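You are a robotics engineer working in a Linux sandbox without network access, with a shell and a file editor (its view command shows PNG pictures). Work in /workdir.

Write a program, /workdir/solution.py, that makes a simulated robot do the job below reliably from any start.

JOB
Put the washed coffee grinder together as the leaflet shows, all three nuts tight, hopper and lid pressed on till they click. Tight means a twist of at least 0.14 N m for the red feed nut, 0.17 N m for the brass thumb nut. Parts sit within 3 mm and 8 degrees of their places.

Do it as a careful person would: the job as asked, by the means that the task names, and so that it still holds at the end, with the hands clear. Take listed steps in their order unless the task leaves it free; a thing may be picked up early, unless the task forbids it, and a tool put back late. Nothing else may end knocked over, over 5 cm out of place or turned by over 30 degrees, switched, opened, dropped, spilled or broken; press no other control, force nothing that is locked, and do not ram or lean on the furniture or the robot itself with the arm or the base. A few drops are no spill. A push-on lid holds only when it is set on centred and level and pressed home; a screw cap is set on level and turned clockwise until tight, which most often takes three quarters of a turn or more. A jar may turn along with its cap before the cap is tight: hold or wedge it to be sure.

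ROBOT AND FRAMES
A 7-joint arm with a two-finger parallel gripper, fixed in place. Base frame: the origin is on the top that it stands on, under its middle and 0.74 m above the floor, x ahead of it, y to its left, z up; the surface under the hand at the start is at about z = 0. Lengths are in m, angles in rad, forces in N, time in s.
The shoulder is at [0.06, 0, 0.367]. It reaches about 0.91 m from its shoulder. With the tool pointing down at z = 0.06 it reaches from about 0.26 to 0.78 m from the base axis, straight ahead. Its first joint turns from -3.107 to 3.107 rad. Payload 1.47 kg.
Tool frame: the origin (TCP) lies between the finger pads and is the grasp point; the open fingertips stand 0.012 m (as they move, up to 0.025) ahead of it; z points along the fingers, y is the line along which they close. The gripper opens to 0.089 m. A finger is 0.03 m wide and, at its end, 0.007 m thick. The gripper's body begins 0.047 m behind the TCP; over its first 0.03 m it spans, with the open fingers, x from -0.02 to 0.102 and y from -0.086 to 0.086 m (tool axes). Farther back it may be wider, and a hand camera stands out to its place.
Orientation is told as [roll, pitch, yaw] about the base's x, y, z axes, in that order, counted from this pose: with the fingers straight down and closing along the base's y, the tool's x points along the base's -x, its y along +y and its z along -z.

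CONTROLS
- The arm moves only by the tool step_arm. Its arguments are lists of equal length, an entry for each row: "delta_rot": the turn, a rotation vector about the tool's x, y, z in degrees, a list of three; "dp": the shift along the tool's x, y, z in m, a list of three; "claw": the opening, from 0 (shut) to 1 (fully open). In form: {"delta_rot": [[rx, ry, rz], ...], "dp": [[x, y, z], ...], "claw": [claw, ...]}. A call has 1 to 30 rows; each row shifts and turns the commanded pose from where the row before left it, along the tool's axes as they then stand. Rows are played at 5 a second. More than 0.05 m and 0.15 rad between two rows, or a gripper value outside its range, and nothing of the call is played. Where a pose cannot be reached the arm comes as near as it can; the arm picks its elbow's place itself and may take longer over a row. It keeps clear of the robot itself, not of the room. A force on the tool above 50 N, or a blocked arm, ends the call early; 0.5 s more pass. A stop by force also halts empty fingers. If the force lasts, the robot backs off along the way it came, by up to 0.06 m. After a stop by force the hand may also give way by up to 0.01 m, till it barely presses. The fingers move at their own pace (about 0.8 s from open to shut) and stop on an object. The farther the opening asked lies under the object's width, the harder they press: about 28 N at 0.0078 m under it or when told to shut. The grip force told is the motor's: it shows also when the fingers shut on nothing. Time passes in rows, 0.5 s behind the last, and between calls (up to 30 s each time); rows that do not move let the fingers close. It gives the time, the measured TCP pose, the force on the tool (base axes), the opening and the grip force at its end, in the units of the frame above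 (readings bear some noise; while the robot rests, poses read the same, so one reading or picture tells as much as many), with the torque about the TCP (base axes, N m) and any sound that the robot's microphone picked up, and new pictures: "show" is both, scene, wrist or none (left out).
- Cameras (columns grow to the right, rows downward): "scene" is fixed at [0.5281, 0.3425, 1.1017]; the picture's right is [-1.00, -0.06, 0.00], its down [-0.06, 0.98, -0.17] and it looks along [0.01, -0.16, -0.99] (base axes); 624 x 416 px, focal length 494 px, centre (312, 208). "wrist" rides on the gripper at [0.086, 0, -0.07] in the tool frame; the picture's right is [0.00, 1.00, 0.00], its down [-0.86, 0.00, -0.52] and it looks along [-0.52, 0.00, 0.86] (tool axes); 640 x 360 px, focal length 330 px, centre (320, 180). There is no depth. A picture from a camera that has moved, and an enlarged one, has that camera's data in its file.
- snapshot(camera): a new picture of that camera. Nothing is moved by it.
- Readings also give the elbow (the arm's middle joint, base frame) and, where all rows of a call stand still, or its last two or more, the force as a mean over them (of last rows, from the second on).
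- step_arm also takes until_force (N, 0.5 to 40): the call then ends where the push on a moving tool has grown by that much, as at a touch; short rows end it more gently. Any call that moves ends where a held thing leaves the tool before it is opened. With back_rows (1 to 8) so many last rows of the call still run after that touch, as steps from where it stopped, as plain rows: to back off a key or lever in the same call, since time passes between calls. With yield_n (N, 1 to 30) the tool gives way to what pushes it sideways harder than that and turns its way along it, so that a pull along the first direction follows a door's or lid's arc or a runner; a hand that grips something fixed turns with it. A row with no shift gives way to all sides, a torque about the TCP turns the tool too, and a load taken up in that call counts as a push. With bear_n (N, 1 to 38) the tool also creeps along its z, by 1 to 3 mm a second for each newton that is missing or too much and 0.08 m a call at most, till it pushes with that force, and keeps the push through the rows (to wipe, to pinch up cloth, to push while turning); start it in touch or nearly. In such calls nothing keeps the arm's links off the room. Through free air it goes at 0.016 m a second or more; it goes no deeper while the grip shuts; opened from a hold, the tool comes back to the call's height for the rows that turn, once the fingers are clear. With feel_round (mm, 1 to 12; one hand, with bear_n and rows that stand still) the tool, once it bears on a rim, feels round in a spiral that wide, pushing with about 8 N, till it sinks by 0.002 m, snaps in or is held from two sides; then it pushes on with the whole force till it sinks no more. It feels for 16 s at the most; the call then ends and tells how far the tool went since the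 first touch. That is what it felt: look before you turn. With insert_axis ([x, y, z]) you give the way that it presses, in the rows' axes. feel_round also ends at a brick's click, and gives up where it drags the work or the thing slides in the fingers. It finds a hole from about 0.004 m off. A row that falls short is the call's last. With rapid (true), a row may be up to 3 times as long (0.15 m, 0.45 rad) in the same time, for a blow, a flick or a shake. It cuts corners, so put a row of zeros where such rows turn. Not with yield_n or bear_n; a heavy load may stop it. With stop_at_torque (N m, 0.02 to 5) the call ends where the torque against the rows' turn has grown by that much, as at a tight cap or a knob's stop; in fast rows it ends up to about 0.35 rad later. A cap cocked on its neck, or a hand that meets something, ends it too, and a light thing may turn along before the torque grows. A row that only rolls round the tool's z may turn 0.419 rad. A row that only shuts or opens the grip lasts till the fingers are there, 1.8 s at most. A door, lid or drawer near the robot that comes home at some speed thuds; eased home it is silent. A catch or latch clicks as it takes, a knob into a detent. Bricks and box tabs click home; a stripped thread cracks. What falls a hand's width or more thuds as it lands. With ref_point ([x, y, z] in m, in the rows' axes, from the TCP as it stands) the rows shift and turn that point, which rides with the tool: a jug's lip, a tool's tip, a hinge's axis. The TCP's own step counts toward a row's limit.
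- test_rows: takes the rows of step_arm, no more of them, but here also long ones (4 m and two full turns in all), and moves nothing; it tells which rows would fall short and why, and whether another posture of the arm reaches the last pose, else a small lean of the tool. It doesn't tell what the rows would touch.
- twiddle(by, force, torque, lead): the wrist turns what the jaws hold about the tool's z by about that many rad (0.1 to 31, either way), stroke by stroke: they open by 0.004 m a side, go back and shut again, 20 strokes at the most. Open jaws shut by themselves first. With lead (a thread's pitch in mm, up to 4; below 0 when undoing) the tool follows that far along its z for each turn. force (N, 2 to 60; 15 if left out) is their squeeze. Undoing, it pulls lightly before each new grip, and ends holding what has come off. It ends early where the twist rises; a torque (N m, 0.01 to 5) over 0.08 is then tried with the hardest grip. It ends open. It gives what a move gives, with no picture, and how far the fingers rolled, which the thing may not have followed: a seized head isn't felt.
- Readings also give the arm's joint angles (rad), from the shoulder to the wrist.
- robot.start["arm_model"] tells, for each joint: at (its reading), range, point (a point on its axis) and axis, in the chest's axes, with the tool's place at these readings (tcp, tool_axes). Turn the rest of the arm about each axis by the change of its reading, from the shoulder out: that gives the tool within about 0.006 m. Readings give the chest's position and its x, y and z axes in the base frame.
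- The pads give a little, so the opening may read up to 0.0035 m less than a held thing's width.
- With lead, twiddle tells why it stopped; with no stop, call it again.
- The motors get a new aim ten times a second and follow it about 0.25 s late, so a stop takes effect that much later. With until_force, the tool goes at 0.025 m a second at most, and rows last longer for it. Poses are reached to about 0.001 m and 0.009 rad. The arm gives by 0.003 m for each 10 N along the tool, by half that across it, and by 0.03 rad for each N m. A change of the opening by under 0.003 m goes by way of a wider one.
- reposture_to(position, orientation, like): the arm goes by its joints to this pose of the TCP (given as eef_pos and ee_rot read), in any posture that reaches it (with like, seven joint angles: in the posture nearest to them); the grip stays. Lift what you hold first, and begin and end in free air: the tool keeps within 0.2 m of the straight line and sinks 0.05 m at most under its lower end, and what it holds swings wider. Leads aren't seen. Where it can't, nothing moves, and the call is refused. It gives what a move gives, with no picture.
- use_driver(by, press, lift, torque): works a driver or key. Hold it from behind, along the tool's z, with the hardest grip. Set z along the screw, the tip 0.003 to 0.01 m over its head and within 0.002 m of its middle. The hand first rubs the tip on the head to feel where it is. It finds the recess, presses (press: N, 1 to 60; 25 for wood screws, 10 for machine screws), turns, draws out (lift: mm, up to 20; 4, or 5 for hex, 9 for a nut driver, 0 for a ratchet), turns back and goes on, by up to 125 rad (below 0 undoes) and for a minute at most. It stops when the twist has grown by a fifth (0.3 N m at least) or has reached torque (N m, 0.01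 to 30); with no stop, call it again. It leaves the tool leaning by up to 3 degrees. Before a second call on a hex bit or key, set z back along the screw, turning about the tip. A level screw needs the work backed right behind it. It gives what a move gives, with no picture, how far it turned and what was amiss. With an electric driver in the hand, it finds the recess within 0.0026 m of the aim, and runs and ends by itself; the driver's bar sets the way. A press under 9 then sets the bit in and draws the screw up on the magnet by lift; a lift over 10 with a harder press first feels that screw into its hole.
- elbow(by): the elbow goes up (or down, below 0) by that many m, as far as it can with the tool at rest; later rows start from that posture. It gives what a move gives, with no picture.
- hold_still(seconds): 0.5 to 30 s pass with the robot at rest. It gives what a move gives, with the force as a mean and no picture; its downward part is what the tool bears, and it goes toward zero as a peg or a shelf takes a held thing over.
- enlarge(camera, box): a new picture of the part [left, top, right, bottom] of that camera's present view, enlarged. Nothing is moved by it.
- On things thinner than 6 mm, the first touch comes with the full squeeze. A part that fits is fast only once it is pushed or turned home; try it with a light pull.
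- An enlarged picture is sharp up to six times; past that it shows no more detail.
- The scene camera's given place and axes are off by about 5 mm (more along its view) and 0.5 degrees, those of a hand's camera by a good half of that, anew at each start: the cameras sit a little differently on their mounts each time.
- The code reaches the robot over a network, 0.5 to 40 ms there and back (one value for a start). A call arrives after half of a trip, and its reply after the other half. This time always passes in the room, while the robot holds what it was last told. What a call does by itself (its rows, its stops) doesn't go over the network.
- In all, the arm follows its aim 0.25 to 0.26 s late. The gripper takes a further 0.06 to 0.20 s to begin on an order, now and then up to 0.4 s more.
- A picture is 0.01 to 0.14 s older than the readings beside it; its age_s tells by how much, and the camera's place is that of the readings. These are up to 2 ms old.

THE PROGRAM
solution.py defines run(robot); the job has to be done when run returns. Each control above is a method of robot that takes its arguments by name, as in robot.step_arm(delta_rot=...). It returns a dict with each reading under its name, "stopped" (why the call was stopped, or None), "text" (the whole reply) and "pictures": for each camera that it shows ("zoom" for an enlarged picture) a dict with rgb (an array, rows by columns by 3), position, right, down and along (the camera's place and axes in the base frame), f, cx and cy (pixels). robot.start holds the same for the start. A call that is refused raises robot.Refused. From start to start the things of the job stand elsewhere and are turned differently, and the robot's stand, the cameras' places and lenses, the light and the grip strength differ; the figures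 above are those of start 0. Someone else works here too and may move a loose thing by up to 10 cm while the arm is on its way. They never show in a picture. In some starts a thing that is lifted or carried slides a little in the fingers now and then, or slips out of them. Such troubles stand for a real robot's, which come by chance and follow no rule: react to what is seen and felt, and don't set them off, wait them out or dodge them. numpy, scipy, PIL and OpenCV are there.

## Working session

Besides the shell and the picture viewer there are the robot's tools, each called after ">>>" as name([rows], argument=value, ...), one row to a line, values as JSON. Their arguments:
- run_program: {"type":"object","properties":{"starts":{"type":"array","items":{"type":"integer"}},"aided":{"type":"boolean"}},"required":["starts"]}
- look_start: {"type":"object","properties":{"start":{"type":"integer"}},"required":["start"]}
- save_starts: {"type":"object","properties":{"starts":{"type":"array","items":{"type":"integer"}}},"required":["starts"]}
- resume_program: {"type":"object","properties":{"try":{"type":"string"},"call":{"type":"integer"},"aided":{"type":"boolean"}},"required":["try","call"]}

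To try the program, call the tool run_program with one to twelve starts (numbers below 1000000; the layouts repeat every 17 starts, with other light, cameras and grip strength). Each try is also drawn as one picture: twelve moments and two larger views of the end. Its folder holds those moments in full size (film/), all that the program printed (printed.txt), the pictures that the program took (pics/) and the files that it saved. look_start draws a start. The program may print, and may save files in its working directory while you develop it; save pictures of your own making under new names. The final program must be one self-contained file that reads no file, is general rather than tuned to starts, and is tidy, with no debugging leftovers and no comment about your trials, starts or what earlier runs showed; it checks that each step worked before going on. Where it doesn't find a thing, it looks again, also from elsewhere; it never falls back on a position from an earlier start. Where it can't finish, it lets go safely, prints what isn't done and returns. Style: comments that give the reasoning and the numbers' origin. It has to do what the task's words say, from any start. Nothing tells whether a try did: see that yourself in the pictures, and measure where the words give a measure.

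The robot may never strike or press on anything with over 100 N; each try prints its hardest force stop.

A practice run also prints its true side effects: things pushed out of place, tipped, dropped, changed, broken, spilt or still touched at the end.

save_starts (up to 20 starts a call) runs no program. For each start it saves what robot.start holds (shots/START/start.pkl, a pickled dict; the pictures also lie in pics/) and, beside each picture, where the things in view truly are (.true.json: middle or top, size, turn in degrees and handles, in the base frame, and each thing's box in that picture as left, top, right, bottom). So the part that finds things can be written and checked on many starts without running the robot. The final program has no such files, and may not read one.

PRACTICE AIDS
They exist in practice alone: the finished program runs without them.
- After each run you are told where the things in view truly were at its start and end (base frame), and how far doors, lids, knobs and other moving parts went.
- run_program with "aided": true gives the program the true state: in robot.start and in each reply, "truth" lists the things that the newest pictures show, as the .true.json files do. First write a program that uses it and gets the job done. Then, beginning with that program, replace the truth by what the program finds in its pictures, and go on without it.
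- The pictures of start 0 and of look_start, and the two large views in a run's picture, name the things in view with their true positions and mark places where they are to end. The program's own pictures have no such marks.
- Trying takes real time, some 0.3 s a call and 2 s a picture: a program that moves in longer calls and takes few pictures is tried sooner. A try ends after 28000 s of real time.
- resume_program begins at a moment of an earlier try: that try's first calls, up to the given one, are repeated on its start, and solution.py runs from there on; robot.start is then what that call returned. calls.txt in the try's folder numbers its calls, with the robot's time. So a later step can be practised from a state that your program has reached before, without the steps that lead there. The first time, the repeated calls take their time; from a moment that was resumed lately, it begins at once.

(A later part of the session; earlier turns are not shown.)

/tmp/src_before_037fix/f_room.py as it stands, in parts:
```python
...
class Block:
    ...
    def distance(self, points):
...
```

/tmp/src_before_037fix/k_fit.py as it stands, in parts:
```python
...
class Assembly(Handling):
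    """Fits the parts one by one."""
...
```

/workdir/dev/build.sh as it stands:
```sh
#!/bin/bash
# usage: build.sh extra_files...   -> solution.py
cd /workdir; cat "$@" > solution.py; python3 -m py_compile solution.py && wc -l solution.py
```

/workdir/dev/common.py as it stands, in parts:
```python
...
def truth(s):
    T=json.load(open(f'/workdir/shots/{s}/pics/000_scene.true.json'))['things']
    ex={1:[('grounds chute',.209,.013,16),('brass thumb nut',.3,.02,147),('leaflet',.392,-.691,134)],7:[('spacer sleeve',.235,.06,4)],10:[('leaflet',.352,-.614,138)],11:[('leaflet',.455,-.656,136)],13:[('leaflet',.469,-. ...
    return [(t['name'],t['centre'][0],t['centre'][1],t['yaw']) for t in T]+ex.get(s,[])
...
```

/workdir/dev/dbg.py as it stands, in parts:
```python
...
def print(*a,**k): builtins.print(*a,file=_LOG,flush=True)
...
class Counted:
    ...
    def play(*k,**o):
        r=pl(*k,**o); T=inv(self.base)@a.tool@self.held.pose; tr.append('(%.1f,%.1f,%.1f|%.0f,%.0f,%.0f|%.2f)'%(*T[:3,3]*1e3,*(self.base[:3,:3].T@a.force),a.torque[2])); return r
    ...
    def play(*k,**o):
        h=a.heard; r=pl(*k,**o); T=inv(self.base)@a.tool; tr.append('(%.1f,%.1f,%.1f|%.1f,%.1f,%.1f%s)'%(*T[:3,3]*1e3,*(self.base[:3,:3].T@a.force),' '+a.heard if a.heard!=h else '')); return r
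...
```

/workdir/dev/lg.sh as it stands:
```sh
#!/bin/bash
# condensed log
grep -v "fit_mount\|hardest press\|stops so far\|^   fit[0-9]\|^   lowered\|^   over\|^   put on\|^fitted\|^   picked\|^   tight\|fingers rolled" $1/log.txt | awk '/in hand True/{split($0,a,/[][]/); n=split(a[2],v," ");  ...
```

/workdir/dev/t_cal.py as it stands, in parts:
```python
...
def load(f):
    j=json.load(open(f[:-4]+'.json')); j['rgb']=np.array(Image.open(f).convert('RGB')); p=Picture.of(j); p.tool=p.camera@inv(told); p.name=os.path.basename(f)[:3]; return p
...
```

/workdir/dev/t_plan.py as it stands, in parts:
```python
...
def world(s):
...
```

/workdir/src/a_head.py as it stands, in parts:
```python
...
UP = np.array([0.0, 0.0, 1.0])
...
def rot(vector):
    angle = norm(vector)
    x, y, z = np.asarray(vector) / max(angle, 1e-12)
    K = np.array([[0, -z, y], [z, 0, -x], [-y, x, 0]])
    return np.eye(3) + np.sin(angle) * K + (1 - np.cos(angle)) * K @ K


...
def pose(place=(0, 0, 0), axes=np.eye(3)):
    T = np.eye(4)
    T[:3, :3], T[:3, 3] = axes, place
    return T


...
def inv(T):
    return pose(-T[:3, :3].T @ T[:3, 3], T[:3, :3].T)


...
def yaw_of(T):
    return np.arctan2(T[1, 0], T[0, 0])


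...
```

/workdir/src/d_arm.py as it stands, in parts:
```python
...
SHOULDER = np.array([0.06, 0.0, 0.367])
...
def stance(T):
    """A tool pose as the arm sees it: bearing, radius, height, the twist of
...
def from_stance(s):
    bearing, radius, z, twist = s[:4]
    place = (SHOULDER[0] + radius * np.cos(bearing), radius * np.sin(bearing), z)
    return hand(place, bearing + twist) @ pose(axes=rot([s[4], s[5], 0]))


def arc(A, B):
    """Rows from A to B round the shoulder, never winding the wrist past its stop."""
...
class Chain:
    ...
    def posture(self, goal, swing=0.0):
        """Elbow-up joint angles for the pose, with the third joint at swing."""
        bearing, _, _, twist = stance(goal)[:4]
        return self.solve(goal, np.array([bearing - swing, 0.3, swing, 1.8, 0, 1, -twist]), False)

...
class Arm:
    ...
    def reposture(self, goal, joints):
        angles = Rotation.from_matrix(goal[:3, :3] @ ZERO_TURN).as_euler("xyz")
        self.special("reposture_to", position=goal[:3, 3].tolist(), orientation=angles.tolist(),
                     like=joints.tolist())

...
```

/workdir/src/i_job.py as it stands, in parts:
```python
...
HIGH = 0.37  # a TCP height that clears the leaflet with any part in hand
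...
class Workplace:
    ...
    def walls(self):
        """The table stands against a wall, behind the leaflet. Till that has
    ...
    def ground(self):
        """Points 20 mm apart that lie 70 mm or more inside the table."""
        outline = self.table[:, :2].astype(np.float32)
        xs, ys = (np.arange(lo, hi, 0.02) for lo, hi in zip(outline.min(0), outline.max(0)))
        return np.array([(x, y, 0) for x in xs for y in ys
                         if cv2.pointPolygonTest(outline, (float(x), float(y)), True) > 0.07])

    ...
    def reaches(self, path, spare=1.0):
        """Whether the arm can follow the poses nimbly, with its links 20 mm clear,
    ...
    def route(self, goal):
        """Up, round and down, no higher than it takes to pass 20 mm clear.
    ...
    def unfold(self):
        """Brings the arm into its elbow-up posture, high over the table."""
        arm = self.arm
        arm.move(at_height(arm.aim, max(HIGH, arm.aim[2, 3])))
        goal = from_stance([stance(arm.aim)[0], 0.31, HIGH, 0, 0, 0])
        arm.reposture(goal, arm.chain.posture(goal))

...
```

```bash
cd /workdir; dev/lg.sh runs/038_start3 170 | grep -v "rows 1 of\|swung\|None" | tail -40; echo; dev/lg.sh runs/038_start4 170 | grep -v "rows 1 of\|swung\|None" | tail -45
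```

```text
spacer sleeve: the hand did not get there: it fell short
   recover t1297 wall 1531 #1320 p [662.  207.  376.9] err [0. 0. 0.] w 89.0 F [-0.4  0.2 -0.4] tw -0.1 lean 0.6 q7 -2.9
     > t1598.0 z 374.7 w 89.0  {'out of reach, approached as far as the arm can': 'row 1 (row 1: joint 3, 5 at its end (1 is at the shoulder); short by 0.045 m and 0.017 
   OFF #1707 [-29.03  34.7    0.05] 0.019 F [0.1 1.2 0. ] [-2.71 -0.67  3.04  0.96  3.08 -0.94 -2.95]
   OFF #1707 [-29.03  34.7    0.05] 0.019 F [0.1 1.2 0. ] [-2.71 -0.67  3.04  0.96  3.08 -0.94 -2.95]
spacer sleeve: the hand did not get there: it fell short
   recover t1598 wall 1913 #1707 p [665.4 206.3 374.7] err [0. 0. 0.] w 89.0 F [0.1 1.2 0. ] tw -0.1 lean 0.6 q7 -3.0
     > t1773.3 z 200.9 w 89.0  {'out of reach, approached as far as the arm can': 'row 1 (row 1: joint 1, 7 at its end (1 is at the shoulder); short by 0.004 m and 0.122 
   OFF #1935 [ 2.45 -0.3   0.18] 0.128 F [-0.4  0.1  0. ] [ 3.07 -0.55 -1.22  2.61  2.43 -0.82 -3.04]
   OFF #1935 [ 2.45 -0.3   0.18] 0.128 F [-0.4  0.1  0. ] [ 3.07 -0.55 -1.22  2.61  2.43 -0.82 -3.04]
spacer sleeve: the hand did not get there: it fell short
   recover t1773 wall 2186 #1935 p [ 62.6 239.6 200.9] err [0. 0. 0.] w 89.0 F [-0.4  0.1  0. ] tw 0.7 lean 0.1 q7 -3.0
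     > t2026.7 z 376.1 w 89.0  {'out of reach, approached as far as the arm can': 'row 1 (row 1: joint 3, 5 at its end (1 is at the shoulder); short by 0.045 m and 0.017 
   OFF #2282 [-29.68  34.61   1.45] 0.023 F [ 0.5  0.4 -0.2] [-2.71 -0.67  3.03  0.97  3.08 -0.94 -2.95]
   OFF #2282 [-29.68  34.61   1.45] 0.023 F [ 0.5  0.4 -0.2] [-2.71 -0.67  3.03  0.97  3.08 -0.94 -2.95]
spacer sleeve: the hand did not get there: it fell short
   recover t2027 wall 2540 #2282 p [664.7 206.2 376.1] err [0. 0. 0.] w 89.0 F [ 0.5  0.4 -0.2] tw -0.1 lean 0.6 q7 -2.9
     > t2266.1 z 373.6 w 89.0  {'out of reach, approached as far as the arm can': 'row 1 (row 1: joint 3, 5 at its end (1 is at the shoulder); short by 0.012 m and 0.017 
   OFF #2609 [-8.44  7.44 -1.07] 0.019 F [-0.5  0.   0.3] [-2.7  -0.66  3.04  0.98  3.08 -0.94 -2.94]
     > t2268.0 z 374.1 w 89.0  {'out of reach, approached as far as the arm can': 'row 1 (row 1: joint 3, 5 at its end (1 is at the shoulder); short by 0.046 m and 0.017 
   OFF #2611 [-29.77  34.91  -0.55] 0.023 F [0.5 0.1 0.5] [-2.71 -0.66  3.04  0.98  3.08 -0.93 -2.95]
   OFF #2611 [-29.77  34.91  -0.55] 0.023 F [0.5 0.1 0.5] [-2.71 -0.66  3.04  0.98  3.08 -0.93 -2.95]
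spacer sleeve: the hand did not get there: it fell short
   recover t2268 wall 2844 #2611 p [664.5 206.5 374.1] err [0. 0. 0.] w 89.0 F [0.5 0.1 0.5] tw -0.1 lean 0.6 q7 -2.9
   ARM ROOM 14 #2766 [-1.16  0.78  1.63  2.14  2.23 -1.06 -2.76]
   rows 0 of 9 [-1.16  0.78  1.63  2.14  2.23 -1.06 -2.76] room 14
spacer sleeve: the arm has no room to go on
   recover t2368 wall 2955 #2766 p [442.   18.3 251.8] err [ 0.02  0.82 -0.8 ] w 89.0 F [0.4 0.3 0.2] tw 0.5 lean 0.2 q7 -2.8
     > t2567.7 z 375.9 w 89.0  {'out of reach, approached as far as the arm can': 'row 1 (row 1: joint 3, 5 at its end (1 is at the shoulder); short by 0.045 m and 0.017 
   OFF #3049 [-29.81  35.9    1.25] 0.021 F [ 1.1 -0.3  0.5] [-2.71 -0.67  3.04  0.97  3.07 -0.94 -2.94]
   OFF #3049 [-29.81  35.9    1.25] 0.021 F [ 1.1 -0.3  0.5] [-2.71 -0.67  3.04  0.97  3.07 -0.94 -2.94]
spacer sleeve: the hand did not get there: it fell short
stopped: the spacer sleeve would not go on
     > t2572.4 z 373.1 w 89.0  {'out of reach, approached as far as the arm can': 'row 1 (row 1: joint 3, 5 at its end (1 is at the shoulder); short by 0.009 m and 0.052 
   OFF #3054 [ 7.76  4.36 -0.59] 0.045 F [-0.4  0.  -0.1] [-2.67 -0.35  3.03  1.43  3.08 -0.98 -2.98]
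     > t2574.3 z 373.4 w 89.0  {'out of reach, approached as far as the arm can': 'row 1 (row 1: joint 3, 5 at its end (1 is at the shoulder); short by 0.04 m and 0.087 r
   OFF #3056 [37.15 15.01  0.45] 0.096 F [-0.1  1.4  0.5] [-2.67 -0.34  3.03  1.45  3.08 -0.99 -2.98]
   OFF #3056 [37.15 15.01  0.45] 0.096 F [-0.1  1.4  0.5] [-2.67 -0.34  3.03  1.45  3.08 -0.99 -2.98]
while leaving: the hand did not get there: it fell short
not done: spacer sleeve, spacer sleeve, burr carrier, ring burr, throat plate, brass thumb nut, brass thumb nut, orange scale ring, bean hopper, grinder lid

   examined fit109 brass thumb nut  2 pics [537.47 -89.22   9.24] on base [ -43. -195.] tilt 0 foot 0.0 t1474
DROP 3 orange scale ring [0.73 1.58] {'[ -7.  -4. 139.] tilt 25'}
   base now [337.71 -93.13  -0.  ] r[ -0.     0.   103.56]
orange scale ring: it is not to be seen on its seat
   recover t2286 wall 2225 #1627 p [354.8 -97.7 244.3] err [-0.07  0.37  0.36] w 88.4 F [1.2 0.2 0.8] tw -0.0 lean -0.0 q7 -2.5
   rows 0 of 6 [ 1.1  -0.77 -1.15  2.23  1.88 -1.31 -1.57] room 21
orange scale ring: the arm has no room to go on
   recover t2436 wall 2449 #1843 p [ 347.  -290.8  363.6] err [ 1.9  -1.87 -1.62] w 88.4 F [-0.2 -0.2  0.4] tw -0.4 lean 0.5 q7 -1.6
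   ARM ROOM 9 #1849 [ 1.18 -0.9  -1.22  2.04  1.95 -1.37 -1.95]
   rows 0 of 3 [ 1.2  -0.91 -1.23  2.08  2.3  -1.46 -3.06] room 11
orange scale ring: the arm has no room to go on
   recover t2492 wall 2535 #1928 p [ 312.1 -216.3  339.2] err [0.01 4.82 0.9 ] w 88.4 F [-0.5 -0.3 -0.3] tw 0.9 lean 0.0 q7 -3.1
   rows 0 of 3 [-1.94  0.9   1.91  2.07  2.3  -1.46 -3.06] room 11
orange scale ring: the arm has no room to go on
   recover t2549 wall 2611 #2014 p [ 311.  -218.   341.1] err [-1.36  3.28  3.12] w 88.4 F [ 0.   0.  -0.5] tw 0.9 lean 0.0 q7 -3.1
     > t2592.6 z 368.0 w 88.4  {'out of reach, approached as far as the arm can': 'row 1 (row 1: joint 1, 5 at its end (1 is at the shoulder); short by 0.04 m and 0.105 r
   OFF #2078 [-26.82  30.49   1.92] 0.115 F [-0.1 -0.7  0.1] [-3.02 -0.31  2.94  1.5   3.08 -1.05 -2.75]
   OFF #2078 [-26.82  30.49   1.92] 0.115 F [-0.1 -0.7  0.1] [-3.02 -0.31  2.94  1.5   3.08 -1.05 -2.75]
orange scale ring: the hand did not get there: it fell short
   recover t2593 wall 2674 #2078 p [543.  -52.7 368. ] err [0. 0. 0.] w 88.4 F [-0.1 -0.7  0.1] tw -0.3 lean 0.3 q7 -2.7
     > t2643.5 z 365.7 w 88.4  {'out of reach, approached as far as the arm can': 'row 1 (row 1: joint 1, 5 at its end (1 is at the shoulder); short by 0.039 m and 0.105 
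   OFF #2162 [-25.98  29.21   0.04] 0.106 F [0.3 0.  0.4] [-3.03 -0.31  2.94  1.51  3.08 -1.04 -2.75]
   OFF #2162 [-25.98  29.21   0.04] 0.106 F [0.3 0.  0.4] [-3.03 -0.31  2.94  1.51  3.08 -1.04 -2.75]
orange scale ring: the hand did not get there: it fell short
   recover t2644 wall 2745 #2162 p [543.6 -53.4 365.7] err [0. 0. 0.] w 88.4 F [0.3 0.  0.4] tw -0.3 lean 0.3 q7 -2.8
     > t2695.9 z 365.1 w 88.4  {'out of reach, approached as far as the arm can': 'row 1 (row 1: joint 1, 5 at its end (1 is at the shoulder); short by 0.042 m and 0.105 
   OFF #2246 [-25.81  29.64  -0.82] 0.114 F [ 0.4  0.3 -0.9] [-3.03 -0.31  2.94  1.51  3.08 -1.04 -2.75]
   OFF #2246 [-25.81  29.64  -0.82] 0.114 F [ 0.4  0.3 -0.9] [-3.03 -0.31  2.94  1.51  3.08 -1.04 -2.75]
orange scale ring: the hand did not get there: it fell short
   recover t2696 wall 2814 #2246 p [543.7 -53.3 365.1] err [0. 0. 0.] w 88.4 F [ 0.4  0.3 -0.9] tw -0.3 lean 0.3 q7 -2.7
     > t2748.5 z 367.1 w 88.4  {'out of reach, approached as far as the arm can': 'row 1 (row 1: joint 1, 5 at its end (1 is at the shoulder); short by 0.034 m and 0.087 
   OFF #2330 [-22.34  29.71   1.35] 0.089 F [-0.1  0.2  0.1] [-3.04 -0.33  2.95  1.49  3.08 -1.05 -2.77]
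   OFF #2330 [-22.34  29.71   1.35] 0.089 F [-0.1  0.2  0.1] [-3.04 -0.33  2.95  1.49  3.08 -1.05 -2.77]
orange scale ring: the hand did not get there: it fell short
   recover t2748 wall 2873 #2330 p [546.9 -53.  367.1] err [0. 0. 0.] w 88.4 F [-0.1  0.2  0.1] tw -0.3 lean 0.3 q7 -2.8
     > t2799.3 z 366.9 w 88.4  {'out of reach, approached as far as the arm can': 'row 1 (row 1: joint 1, 5 at its end (1 is at the shoulder); short by 0.039 m and 0.105 
   OFF #2414 [-26.    31.63   0.99] 0.103 F [ 0.5 -0.4  0.3] [-3.03 -0.31  2.95  1.51  3.08 -1.04 -2.75]
   OFF #2414 [-26.    31.63   0.99] 0.103 F [ 0.5 -0.4  0.3] [-3.03 -0.31  2.95  1.51  3.08 -1.04 -2.75]
orange scale ring: the hand did not get there: it fell short
stopped: the orange scale ring would not go on
     > t2802.9 z 368.6 w 88.4  {'out of reach, approached as far as the arm can': 'row 1 (row 1: joint 1, 5 at its end (1 is at the shoulder); short by 0.035 m and 0.105 
   OFF #2418 [33.98 -2.9   0.46] 0.106 F [-0.1 -0.6 -0.1] [-3.01 -0.22  2.94  1.62  3.07 -1.06 -2.81]
   OFF #2418 [33.98 -2.9   0.46] 0.106 F [-0.1 -0.6 -0.1] [-3.01 -0.22  2.94  1.62  3.07 -1.06 -2.81]
while leaving: the hand did not get there: it fell short
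not done: orange scale ring, bean hopper, grinder lid
```

```bash
cd /workdir; grep -n "reposture" runs/038_start13/calls.txt | head -20 | cut -c1-330; ls runs/038_start13 | grep -v "^fit\|^mask" | head
```

```text
2:2 3.6 s reposture_to
355:355 377.4 s reposture_to
356:356 378.4 s reposture_to
357:357 379.5 s reposture_to
358:358 380.5 s reposture_to
403:403 415.9 s reposture_to
404:404 417.0 s reposture_to
405:405 418.0 s reposture_to
411:411 428.0 s reposture_to
412:412 428.9 s reposture_to
457:457 507.9 s reposture_to
458:458 509.1 s reposture_to
578:578 609.5 s reposture_to
579:579 610.5 s reposture_to
611:611 633.1 s reposture_to
616:616 639.2 s reposture_to
617:617 640.2 s reposture_to
618:618 641.2 s reposture_to
688:688 747.6 s reposture_to
689:689 748.6 s reposture_to
calls.txt
drop01.pkl
film
film.png
log.txt
pics
printed.txt
solution.py
```

```bash
cd /workdir; tail -30 runs/038_start0/log.txt | cut -c1-260; tail -5 runs/038_start0/calls.txt; python3 - <<'E'
import sys; sys.argv=['x']; __name__='lib'
exec(open('/workdir/dev/t_plan.py').read())
for s in range(17):
    tr=truth(s); b=[np.arctan2(y,x-.06) for n,x,y,_ in tr if n!='leaflet']; r=[np.hypot(y,x-.06) for n,x,y,_ in tr if n!='leaflet']
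    print(s,'bearing %.2f..%.2f radius %.2f..%.2f'%(min(b),max(b),min(r),max(r)))
E
```

```text
   put on t819 wall 971 #647 p [369.6  74.9 138.8] err [ 0.49 -0.96 -0.7 ] w 26.9 F [0.4 0.1 0.1] tw -0.7 lean 0.0 q7 0.8
fitted: grounds sweeper
   fit38 measure share 0.72 delta [0.07 0.03 0.  ] r[0.  0.  0.5] 
   fit39 measure share 0.74 delta [ 9.07  9.03 -0.  ] r[0.   0.   0.43] 
   fit40 measure share 0.68 delta [-0.01 -0.    0.  ] r[0.  0.  0.1] 
   fit41 fit_in_hand share 0.68 delta [-0.02 -0.05 -0.02] r[ 0.03  0.03 -0.4 ] 
   picked cone burr t840 wall 990 #664 p [615.5 177.3 117.8] err [ 0.65 -0.12 -0.34] w 30.3 F [-0.3  0.7 -0.4] tw -0.1 lean -0.0 q7 0.1
DROP 3 cone burr [-3.08 -2.95] {'[-44.  13.  79.] tilt 180'}
   fit42 see_on_seat share 0.24 delta [-0.02 -0.06  4.14] r[0.04 0.06 1.09] 
   swung to 0.50: 0.50 room 234 err [-0.1  -0.19  0.15]
   fit43 see_on_seat share 0.36 delta [-0.02  0.31 17.94] r[-0.06 -0.32  1.71] 
   swung to -0.75: -0.73 room 140 err [ 0.16  0.03 -0.37]
   fit44 fit_base share 0.79 delta [ 0.09 -0.13  0.  ] r[ 0.    0.   -0.04] 
   fit45 fit_base share 0.79 delta [0.01 0.01 0.  ] r[0. 0. 0.] 
   base now [369.87  75.46   0.  ] r[ 0.  -0.  90.6]
   fit46 see_on_seat share 0.38 delta [-0.15  0.16  3.37] r[-0.    0.01 -0.72] 
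   swung to 0.50: 0.48 room 234 err [0. 0. 0.]
   fit47 see_on_seat share 0.37 delta [-0.24  0.23 18.44] r[-0.   -0.17  2.7 ] 
cone burr: it is not to be seen on its seat
   recover t916 wall 1039 #722 p [379.1  66.5 219.8] err [-0.22 -0.53 -0.15] w 88.7 F [ 0.  -0.1 -0.1] tw 2.2 lean 0.3 q7 -2.5
   swung to -0.50: -0.51 room 170 err [-0.3 -0.2  0.3]
   swung to 0.25: 0.24 room 257 err [-0.39  0.42 -0.37]
   swung to -0.50: -0.46 room 323 err [ 0.2 -0.5  0.3]
   REFUSED reposture_to [ 2.38 -0.18 -0.29  2.22 -0.06  1.1   0.05] [2.010008587650606, -0.1726704775646379, 0.05933333333333335, 2.217357345841269, 0.011352570010398655, 1.1014642701808506, -0.0063831663924521055] the robot refused: it found no way there; not
   swung to 0.75: -0.29 room 268 err [0. 0. 0.]
   swung to 0.50: -0.68 room 311 err [ 0.32  0.04 -0.07]
   swung to 0.25: 0.17 room 298 err [ 0.09  0.1  -0.07]
   swung to 0.50: 0.50 room 233 err [-0.06  0.07 -0.56]
   swung to 0.25: 0.21 room 116 err [-0.6   0.06  0.03]
   examined fit48 cone burr None 2 pics [ -33.1  -134.87   15.25] on base [-206.  405.] tilt 90 foot 0.0 t1064
867 1065.7 s enlarge
868 1065.8 s enlarge
869 1065.8 s enlarge
870 1065.9 s enlarge
871 1065.9 s enlarge
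0 bearing -0.30..1.12 radius 0.15..0.78
1 bearing -1.08..0.09 radius 0.15..0.78
2 bearing -0.77..0.91 radius 0.22..0.78
3 bearing 0.17..1.77 radius 0.24..0.82
4 bearing -0.68..1.24 radius 0.13..0.69
5 bearing -0.66..0.90 radius 0.20..0.81
6 bearing -1.67..0.26 radius 0.20..0.80
7 bearing -1.46..0.33 radius 0.18..0.82
8 bearing -0.72..1.20 radius 0.19..0.80
9 bearing -0.61..0.91 radius 0.21..0.77
10 bearing -0.94..0.65 radius 0.19..0.83
11 bearing -0.76..0.54 radius 0.15..0.83
12 bearing -0.82..0.99 radius 0.14..0.70
13 bearing -1.07..0.69 radius 0.19..0.83
14 bearing -0.86..0.77 radius 0.18..0.80
15 bearing -0.97..0.38 radius 0.15..0.77
16 bearing -0.10..0.76 radius 0.17..0.82
```

```bash
cd /workdir; ls runs/038_start0/pics | tail -30 | tr '\n' ' '; python3 - <<'E'
import sys,glob; sys.argv=['x']; __name__='lib'
exec(open('/workdir/dev/t_plan.py').read())
j=world(0)
for f in sorted(glob.glob('runs/038_start0/pics/*.json'))[-26:]:
    d=json.load(open(f))
    if 'position' in d and d['position'][2]<0.8:
        u,_,vt=np.linalg.svd(np.array([d['right'],d['down'],d['along']]).T); C=pose(d['position'],u@vt); T=C@inv(j.eyes.told)
        print(f[-20:],stance(T).round(2), j.arm.chain.posture(T).round(2)); last=T
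pickle.dump(last,open('/tmp/trap0.pkl','wb'))
E
```

```text
887_zoom.json 887_zoom.png 888_zoom.json 888_zoom.png 889_zoom.json 889_zoom.png 890_zoom.json 890_zoom.png 894_wrist.json 894_wrist.png 901_zoom.json 901_zoom.png 909_zoom.json 909_zoom.png 910_scene.json 910_scene.png 911_zoom.json 911_zoom.png 912_zoom.json 912_zoom.png 913_zoom.json 913_zoom.png 914_zoom.json 914_zoom.png 915_zoom.json 915_zoom.png 916_zoom.json 916_zoom.png 917_zoom.json 917_zoom.png /pics/882_wrist.json [-0.18  0.62  0.33 -0.99 -0.    0.9 ] [ 0.06  0.33  0.    1.81 -1.1   0.98  1.88]
/pics/894_wrist.json [-1.16  0.19  0.33 -1.45 -0.    0.9 ] [-0.28 -0.68  0.    2.75 -0.62  1.75  2.44]
0/pics/901_zoom.json [-1.89  0.17  0.21 -1.79  0.    0.6 ] [-1.32 -0.6   0.    2.97 -0.44  1.25  2.59]
0/pics/909_zoom.json [-2.18  0.28  0.17 -0.   -0.   -0.3 ] [-2.17 -0.11  0.    2.63 -0.    0.92  0.01]
```

```bash
cd /workdir; python3 - <<'E'
import sys,glob; sys.argv=['x']; __name__='lib'
exec(open('/workdir/dev/t_plan.py').read())
j=world(0); T=pickle.load(open('/tmp/trap0.pkl','rb')); j.arm.aim=j.arm.tool=T; j.arm.joints=j.arm.chain.posture(T)
print(T[:3,3], [(np.degrees(yaw_of(b.frame)),b.distance(np.zeros((1,3)))) for b in j.walls()], j.table[:,:2].round(2).tolist())
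home=from_stance([stance(T)[0],.31,HIGH,0,0,0]); print('home',j.route(home) is not None, j.reaches([T]),j.reaches([home]))
for b in (-1.5,-1,0): print(b, j.route(from_stance([b,.4,.3,0,0,0])) is not None)
E
cat runs/038_start0/printed.txt | tail -20 | cut -c1-200
```

```text
[-0.101 -0.232  0.171] [(-179.7568105456552, array([0.36]))] [[1.04, 0.32], [-0.14, 0.31], [-0.14, 0.22], [0.13, -0.31], [0.17, -0.36], [0.52, -0.35], [1.04, -0.32]]
home False True True
-1.5 False
-1 False
0 False
    self.fetch(kind, seat)
    ~~~~~~~~~~^^^^^^^^^^^^
  File "solution.py", line 2109, in fetch
    self.look_for(kind)
    ~~~~~~~~~~~~~^^^^^^
  File "solution.py", line 1690, in look_for
    for guesses in itertools.chain(self.finds_on_table(kind), self.finds_on_grinder(kind)):
                   ~~~~~~~~~~~~~~~^^^^^^^^^^^^^^^^^^^^^^^^^^^^^^^^^^^^^^^^^^^^^^^^^^^^^^^^
  File "solution.py", line 1681, in finds_on_grinder
    found = search(kind, pictures, self.grinder(), self.base,
                   (-0.08, -0.05, 0.07), (0.08, 0.06, top))
  File "solution.py", line 2619, in search
    r=_search(*a); print('   search',['%.2f %s t%.0f'%(w,(apply(inv(JOB[0].base)@T,a[0].shape.weight)*1e3).round(),np.degrees(tilt_of(T))) for w,T in r[:4]]); return r
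  File "solution.py", line 1152, in search
    found = [tried(anywhere(), 10) for _ in range(3000)]
             ~~~~~^^^^^^^^^^^^^^^^
  File "solution.py", line 1140, in tried
    worth, T = views[0].slide(shape, T, 2 * reach)
               ~~~~~^^^
IndexError: list index out of range
```

View /workdir/runs/038_start0/pics/910_scene.png

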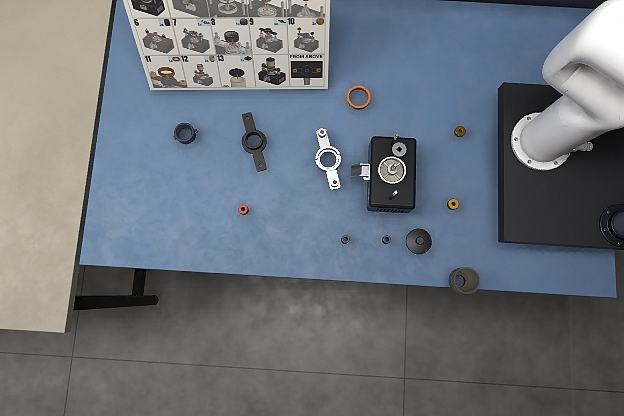

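```bash
cd /workdir; export OMP_NUM_THREADS=1; python3 - <<'E'
import sys,glob; sys.argv=['x']; __name__='lib'
exec(open('/workdir/dev/t_plan.py').read())
for s in range(17):
    j=world(s); mid=j.table.mean(0)-SHOULDER; a=rot(UP*j.lengthwise)[:,0]; a=a*np.sign(a@mid)
    d=sorted((t.pose[:3,3]-SHOULDER)@a for t in j.loose); g=j.ground()
    print(s,'dir %.2f'%np.arctan2(a[1],a[0]),'least ahead',np.round(d[:2],3),'ground %.2f..%.2f'%(((g-SHOULDER)@a).min(),((g-SHOULDER)@a).max()),'wall %.2f'%j.walls()[0].distance(SHOULDER[None]*[1,1,0])[0],'start bearing %.2f'%stance(j.arm.tool)[0], 'base bearing %.2f'%stance(j.base)[0])
E
```

```text
0 dir 0.00 least ahead [0.144 0.144] ground -0.12..0.90 wall 0.36 start bearing -0.17 base bearing 0.24
1 dir -0.78 least ahead [0.096 0.156] ground -0.02..0.98 wall 0.40 start bearing -0.10 base bearing -0.69
2 dir -0.77 least ahead [-0.024  0.136] ground -0.13..0.92 wall 0.32 start bearing -0.50 base bearing -0.77
3 dir -0.00 least ahead [-0.068  0.036] ground -0.12..0.90 wall 0.27 start bearing -0.07 base bearing 0.71
4 dir -0.79 least ahead [-0.135 -0.008] ground -0.23..0.82 wall 0.26 start bearing -0.68 base bearing -0.32
5 dir -0.78 least ahead [-0.022  0.057] ground -0.10..0.92 wall 0.31 start bearing -0.38 base bearing -0.66
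6 dir -1.57 least ahead [-0.052  0.031] ground -0.13..0.91 wall 0.33 start bearing -0.99 base bearing -1.36
7 dir -0.79 least ahead [0.08  0.173] ground -0.05..1.00 wall 0.45 start bearing -0.02 base bearing -0.87
8 dir -0.78 least ahead [-0.121  0.038] ground -0.16..0.88 wall 0.27 start bearing -0.10 base bearing -0.50
9 dir -0.79 least ahead [-0.048  0.01 ] ground -0.20..0.84 wall 0.27 start bearing 0.32 base bearing -0.40
10 dir -0.78 least ahead [0.03  0.108] ground 0.04..0.89 wall 0.39 start bearing 0.24 base bearing -0.76
11 dir -0.78 least ahead [0.074 0.146] ground -0.05..1.00 wall 0.33 start bearing -0.57 base bearing -0.69
12 dir -0.79 least ahead [-0.043  0.083] ground -0.04..0.82 wall 0.34 start bearing -0.01 base bearing -0.36
13 dir -0.79 least ahead [0.017 0.092] ground -0.08..0.96 wall 0.33 start bearing -1.35 base bearing -0.41
14 dir -0.79 least ahead [0.002 0.091] ground -0.06..0.99 wall 0.39 start bearing 0.01 base bearing -0.74
15 dir -0.78 least ahead [0.105 0.117] ground -0.11..0.93 wall 0.33 start bearing -0.69 base bearing -0.54
16 dir -0.00 least ahead [0.138 0.28 ] ground -0.09..0.92 wall 0.33 start bearing 1.09 base bearing 0.27
```

```bash
cd /workdir; export OMP_NUM_THREADS=1; cat > dev/x_swing.py <<'E'

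def run(robot):
    job = Assembly(robot); arm = job.arm; ch = arm.chain
    np.set_printoptions(precision=2, suppress=True, linewidth=200)
    job.unfold()
    b0 = stance(arm.aim)[0]
    for radius, z, twist, lean in ((.31,.37,0,0),(.25,.37,0,.3),(.22,.33,0,.6),(.27,.3,-1.4,.9),(.36,.37,0,0),(.4,.3,0,0),(.5,.3,0,0)):
        goal = from_stance([-0.3, radius, z, twist, 0, lean])
        arm.play(arc(arm.aim, goal))
        print('pose', radius, z, twist, lean, arm.joints)
        for target in (-.75, .75, 0):
            now = arm.joints[2]
            for angle in np.linspace(now, target, int(abs(target - now) / 0.35) + 2)[1:]:
                q = ch.posture(goal, angle); before = arm.joints
                if q is None: print('  none'); continue
                try: arm.reposture(goal, q); r = 'ok' if abs(arm.joints - q).max() < .12 else 'DEV %s' % arm.joints
                except Refusal as e: r = 'REF ' + str(e)[:200]
                if r != 'ok': print('  ', before, '->', q, r)
E
dev/build.sh src/*.py dev/x_swing.py
```

```text
2448 solution.py
```

>>> run_program(starts=[13])

```text
start 13: the program ran to its end; ended at 80 s after 67 calls; force stops 0; side effects: pressed on guest wall with the arm or base; picture: runs/039_start13/film.png
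truly, at the start (base frame, m): grinder base middle [0.45, -0.169, 0.068], turned -28.0 degrees; grounds sweeper middle [0.443, -0.34, 0.01], turned 26.0 degrees; cone burr middle [0.592, -0.102, 0.009], turned 132.0 degrees; spacer sleeve middle [0.338, -0.081, 0.01], turned 13.0 degrees; spacer sleeve middle [0.317, 0.126, 0.01], turned -177.0 degrees; burr carrier middle [0.682, -0.325, 0.017], turned -18.0 degrees; ring burr middle [0.734, -0.482, 0.011], turned 140.0 degrees; throat plate middle [0.568, -0.452, 0.011], turned -23.0 degrees; orange scale ring middle [0.328, 0.02, 0.007], turned 144.0 degrees; grounds chute middle [0.328, -0.343, 0.016], turned -163.0 degrees; red feed nut middle [0.834, -0.297, 0.01], turned -96.0 degrees; brass thumb nut middle [0.209, -0.271, 0.008], turned -69.0 degrees; brass thumb nut middle [0.546, -0.078, 0.008], turned -177.0 degrees; bean hopper middle [0.208, 0.123, 0.034], turned -148.0 degrees; grinder lid middle [0.45, 0.028, 0.013], turned -40.0 degrees
truly, at the end (base frame, m): grinder base middle [0.45, -0.169, 0.068], turned -28.0 degrees; grounds sweeper middle [0.443, -0.34, 0.01], turned 26.0 degrees; cone burr middle [0.592, -0.102, 0.009], turned 132.0 degrees; spacer sleeve middle [0.338, -0.081, 0.01], turned 13.0 degrees; spacer sleeve middle [0.317, 0.126, 0.01], turned -177.0 degrees; burr carrier middle [0.682, -0.325, 0.017], turned -18.0 degrees; ring burr middle [0.734, -0.482, 0.011], turned 140.0 degrees; throat plate middle [0.568, -0.452, 0.011], turned -23.0 degrees; orange scale ring middle [0.328, 0.02, 0.007], turned 144.0 degrees; grounds chute middle [0.328, -0.343, 0.016], turned -163.0 degrees; red feed nut middle [0.834, -0.297, 0.01], turned -96.0 degrees; brass thumb nut middle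 [0.209, -0.271, 0.008], turned -69.0 degrees; brass thumb nut middle [0.546, -0.078, 0.008], turned -177.0 degrees; bean hopper middle [0.208, 0.123, 0.034], turned -148.0 degrees; grinder lid middle [0.45, 0.028, 0.013], turned -40.0 degrees
pose 0.31 0.37 0 0 [-0.76 -0.63  0.36  2.43  0.22  1.31 -0.22]
pose 0.25 0.37 0 0.3 [-0.29 -1.13  0.    2.8  -0.    1.18  0.01]
   [ 0.05 -1.17 -0.24  2.79 -0.3   1.23  0.28] -> [ 0.57 -1.35 -0.5   2.75 -0.68  1.47  0.68] DEV [ 0.28 -1.25 -0.36  2.76 -0.46  1.32  0.46]
  none
   [-0.18 -1.14 -0.08  2.8  -0.1   1.18  0.09] -> [-0.59 -1.16  0.19  2.79  0.25  1.21 -0.23] REF the robot refused: it found no way there; nothing moved
   [-0.18 -1.14 -0.08  2.8  -0.1   1.18  0.09] -> [-1.09 -1.32  0.47  2.75  0.63  1.42 -0.62] REF the robot refused: it found no way there; nothing moved
  none
pose 0.22 0.33 0 0.6 [ 0.17 -1.92 -0.35  3.16 -0.61  1.36  0.46]
  none
  none
  none
  none
  none
  none
  none
pose 0.27 0.3 -1.4 0.9 [ 0.17 -1.92 -0.35  3.16 -0.62  1.36  0.49]
   [ 0.17 -1.92 -0.35  3.16 -0.62  1.36  0.49] -> [ 0.96 -0.49 -0.55  2.66 -0.9   1.64  2.53] DEV [ 0.11 -1.9  -0.32  3.16 -0.56  1.33  0.45]
   [ 0.11 -1.9  -0.32  3.16 -0.56  1.33  0.45] -> [ 1.19 -0.57 -0.75  2.64 -0.96  1.75  2.6 ] DEV [ 0.13 -1.87 -0.34  3.14 -0.58  1.34  0.51]
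   [ 0.13 -1.87 -0.34  3.14 -0.58  1.34  0.51] -> [ 0.43 -0.42 -0.07  2.68 -0.79  1.47  2.4 ] DEV [ 0.08 -1.85 -0.31  3.14 -0.52  1.31  0.48]
   [ 0.08 -1.85 -0.31  3.14 -0.52  1.31  0.48] -> [ 0.14 -0.43  0.21  2.69 -0.72  1.4   2.33] DEV [ 0.08 -1.62 -0.24  3.06 -0.55  1.32  0.76]
pose 0.36 0.37 0 0 [ 0.82 -0.7  -0.87  2.27 -0.52  1.4   0.49]
pose 0.4 0.3 0 0 [-0.29 -0.2  -0.    2.33 -0.    1.02  0.01]
pose 0.5 0.3 0 0 [-0.3   0.13 -0.    1.96  0.    1.05 -0.  ]
   [-0.3   0.13 -0.    1.96  0.    1.05 -0.  ] -> [-0.06  0.13 -0.25  1.97  0.04  1.05 -0.03] DEV [-0.17  0.13 -0.13  1.97  0.02  1.05 -0.02]
   [-0.44  0.13  0.14  1.97 -0.02  1.05  0.01] -> [-0.73  0.14  0.45  1.97 -0.07  1.05  0.05] DEV [-0.62  0.13  0.33  1.97 -0.05  1.05  0.03]
```

```bash
cd /workdir; export OMP_NUM_THREADS=1; cp -r src /tmp/src_before_039; grep -n "is_nimble\|\.follow(\|arc(\|swing_elbow\|MAX_SWING\|MAX_RECLINE\|stance(pose\|stance(self.base)\|0\.31" src/*.py; cat dev/ed.py; cat dev/common.py | head -40
```

```text
src/d_arm.py:10:MAX_SWING = 0.85
src/d_arm.py:11:MAX_RECLINE = 0.92  # with the upper arm farther back, the forearm folds onto the shoulder
src/d_arm.py:41:def arc(A, B):
src/d_arm.py:105:    def is_nimble(self, q):
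src/d_arm.py:135:            if q is None or (q := self.solve(T, q, swings)) is None or abs(q[2]) > MAX_SWING:
src/d_arm.py:242:    def swing_elbow(self, swing):
src/f_room.py:88:        near = block.distance(poses[:, :3, 3]) < 0.2 + 0.15 * (block.half[2] > 0.1)
src/i_job.py:98:        postures = chain.follow(path, chain.posture(path[0]), swings=False)
src/i_job.py:99:        return (len(postures) == len(path) and (spare < 1 or all(map(chain.is_nimble, postures)))
src/i_job.py:101:                and min(q[1] for q in postures) > 0.2 * spare - MAX_RECLINE
src/i_job.py:123:            rise, across = straight(start, up, 0.02 if outward else ROW_SHIFT), arc(up, over)
src/i_job.py:144:            postures = chain.follow(path, q, swings=True)
src/i_job.py:155:                arm.swing_elbow(swing)
src/i_job.py:167:            if q is None or abs(q[2]) > MAX_SWING:
src/i_job.py:193:        goal = from_stance([stance(arm.aim)[0], 0.31, HIGH, 0, 0, 0])
src/i_job.py:198:        T = hand(target, stance(pose(target, HAND_DOWN))[0] + twist, lean)
src/i_job.py:352:            goal = hand(apply(self.base, (0, 0, 0.165)), stance(self.base)[0] + twist)
src/j_build.py:301:                T = hand((0, 0, 0), stance(pose(spot, HAND_DOWN))[0] + twist, lean) @ held.pose
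src/k_fit.py:108:        touch = hand(apply(self.base @ part.pose, (0, 0, top)), stance(self.base)[0])
src/k_fit.py:131:        grasp = hand(apply(self.base @ hopper.pose, (0, 0, over_foot)), stance(self.base)[0])
src/k_fit.py:222:        goal = hand(apply(self.base @ nut.pose, (0, 0, over_foot)), stance(self.base)[0])
src/k_fit.py:280:            self.go(from_stance([stance(self.arm.aim)[0], 0.31, HIGH, 0, 0, 0]))
def sub(f,a,b,n=1):
    s=open(f).read(); assert s.count(a)==n,(f,a,s.count(a)); open(f,'w').write(s.replace(a,b))
def between(f,a,b,new):
    s=open(f).read(); i=s.index(a); j=s.index(b,i) if b else len(s); open(f,'w').write(s[:i]+new+s[j:])
import sys,pickle,json,glob,time,os
for f in ('a_head','b_shapes','c_parts','d_arm','e_sight','g_scan'): exec(open(f'/workdir/src/{f}.py').read())
from PIL import Image
np.set_printoptions(precision=3,suppress=True,linewidth=200,legacy="1.25")
def mosaic(s):
    L=pickle.load(open(f'/workdir/runs/008_start{s}/log.pkl','rb'))
    whole=pickle.load(open(f'/workdir/shots/{s}/start.pkl','rb'))['pictures']['scene']
    m=[p['rgb'].astype('f4') for p in L['mosaic']]
    for k in range(9):
        j,i=divmod(k,3); ref=cv2.resize(whole['rgb'],(1872,1248))[416*j:416*j+416,624*i:624*i+624]
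        m[k]=m[k]*np.median((ref+1.)/(m[k]+1))
    rgb=np.clip(np.vstack([np.hstack(m[i:i+3]) for i in (0,3,6)]),0,255).astype('u1')
    P=Picture.of(whole); return Picture(rgb,P.camera,P.f*3,(P.centre+.5)*3-.5),[Picture.of(w[2]) for w in L['wrist']]
def truth(s):
    T=json.load(open(f'/workdir/shots/{s}/pics/000_scene.true.json'))['things']
    ex={1:[('grounds chute',.209,.013,16),('brass thumb nut',.3,.02,147),('leaflet',.392,-.691,134)],7:[('spacer sleeve',.235,.06,4)],10:[('leaflet',.352,-.614,138)],11:[('leaflet',.455,-.656,136)],13:[('leaflet',.469,-.637,141)]}
    return [(t['name'],t['centre'][0],t['centre'][1],t['yaw']) for t in T]+ex.get(s,[])
def tile(ims,cols,out='/tmp/a.png',size=None):
    H=max(i.shape[0] for i in ims);W=max(i.shape[1] for i in ims)
    ims=[np.pad(i,((0,H-i.shape[0]),(0,W-i.shape[1]),(0,0))) for i in ims]
    while len(ims)%cols: ims.append(ims[0]*0)
    im=np.vstack([np.hstack(ims[i:i+cols]) for i in range(0,len(ims),cols)])
    if size: k=size/im.shape[1]; im=cv2.resize(im,None,fx=k,fy=k,interpolation=cv2.INTER_AREA)
    Image.fromarray(im).save(out)
def draw(pic,things,scale=1,gamma=0.75):
    im=cv2.resize(pic.rgb,None,fx=scale,fy=scale,interpolation=cv2.INTER_CUBIC); im=(255*(im/255.)**gamma).astype('u1')
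    for shape,T,*bl in things:
        _,uv,_=pic.trace(T,unblocked_edges(shape,T,pic.eye,bl[0] if bl else []))
        for u in (uv+.5)*scale-.5: cv2.circle(im,(int(u[0]*16),int(u[1]*16)),12,(0,255,0),-1,cv2.LINE_AA,4)
    return im
STARTS=(1,2,3,4,7,8,10,11,12,13,14,16)
def shot(path):
    d=json.load(open(path+'.json')); d['rgb']=np.array(Image.open(path+'.png').convert('RGB')); return Picture.of(d)
```

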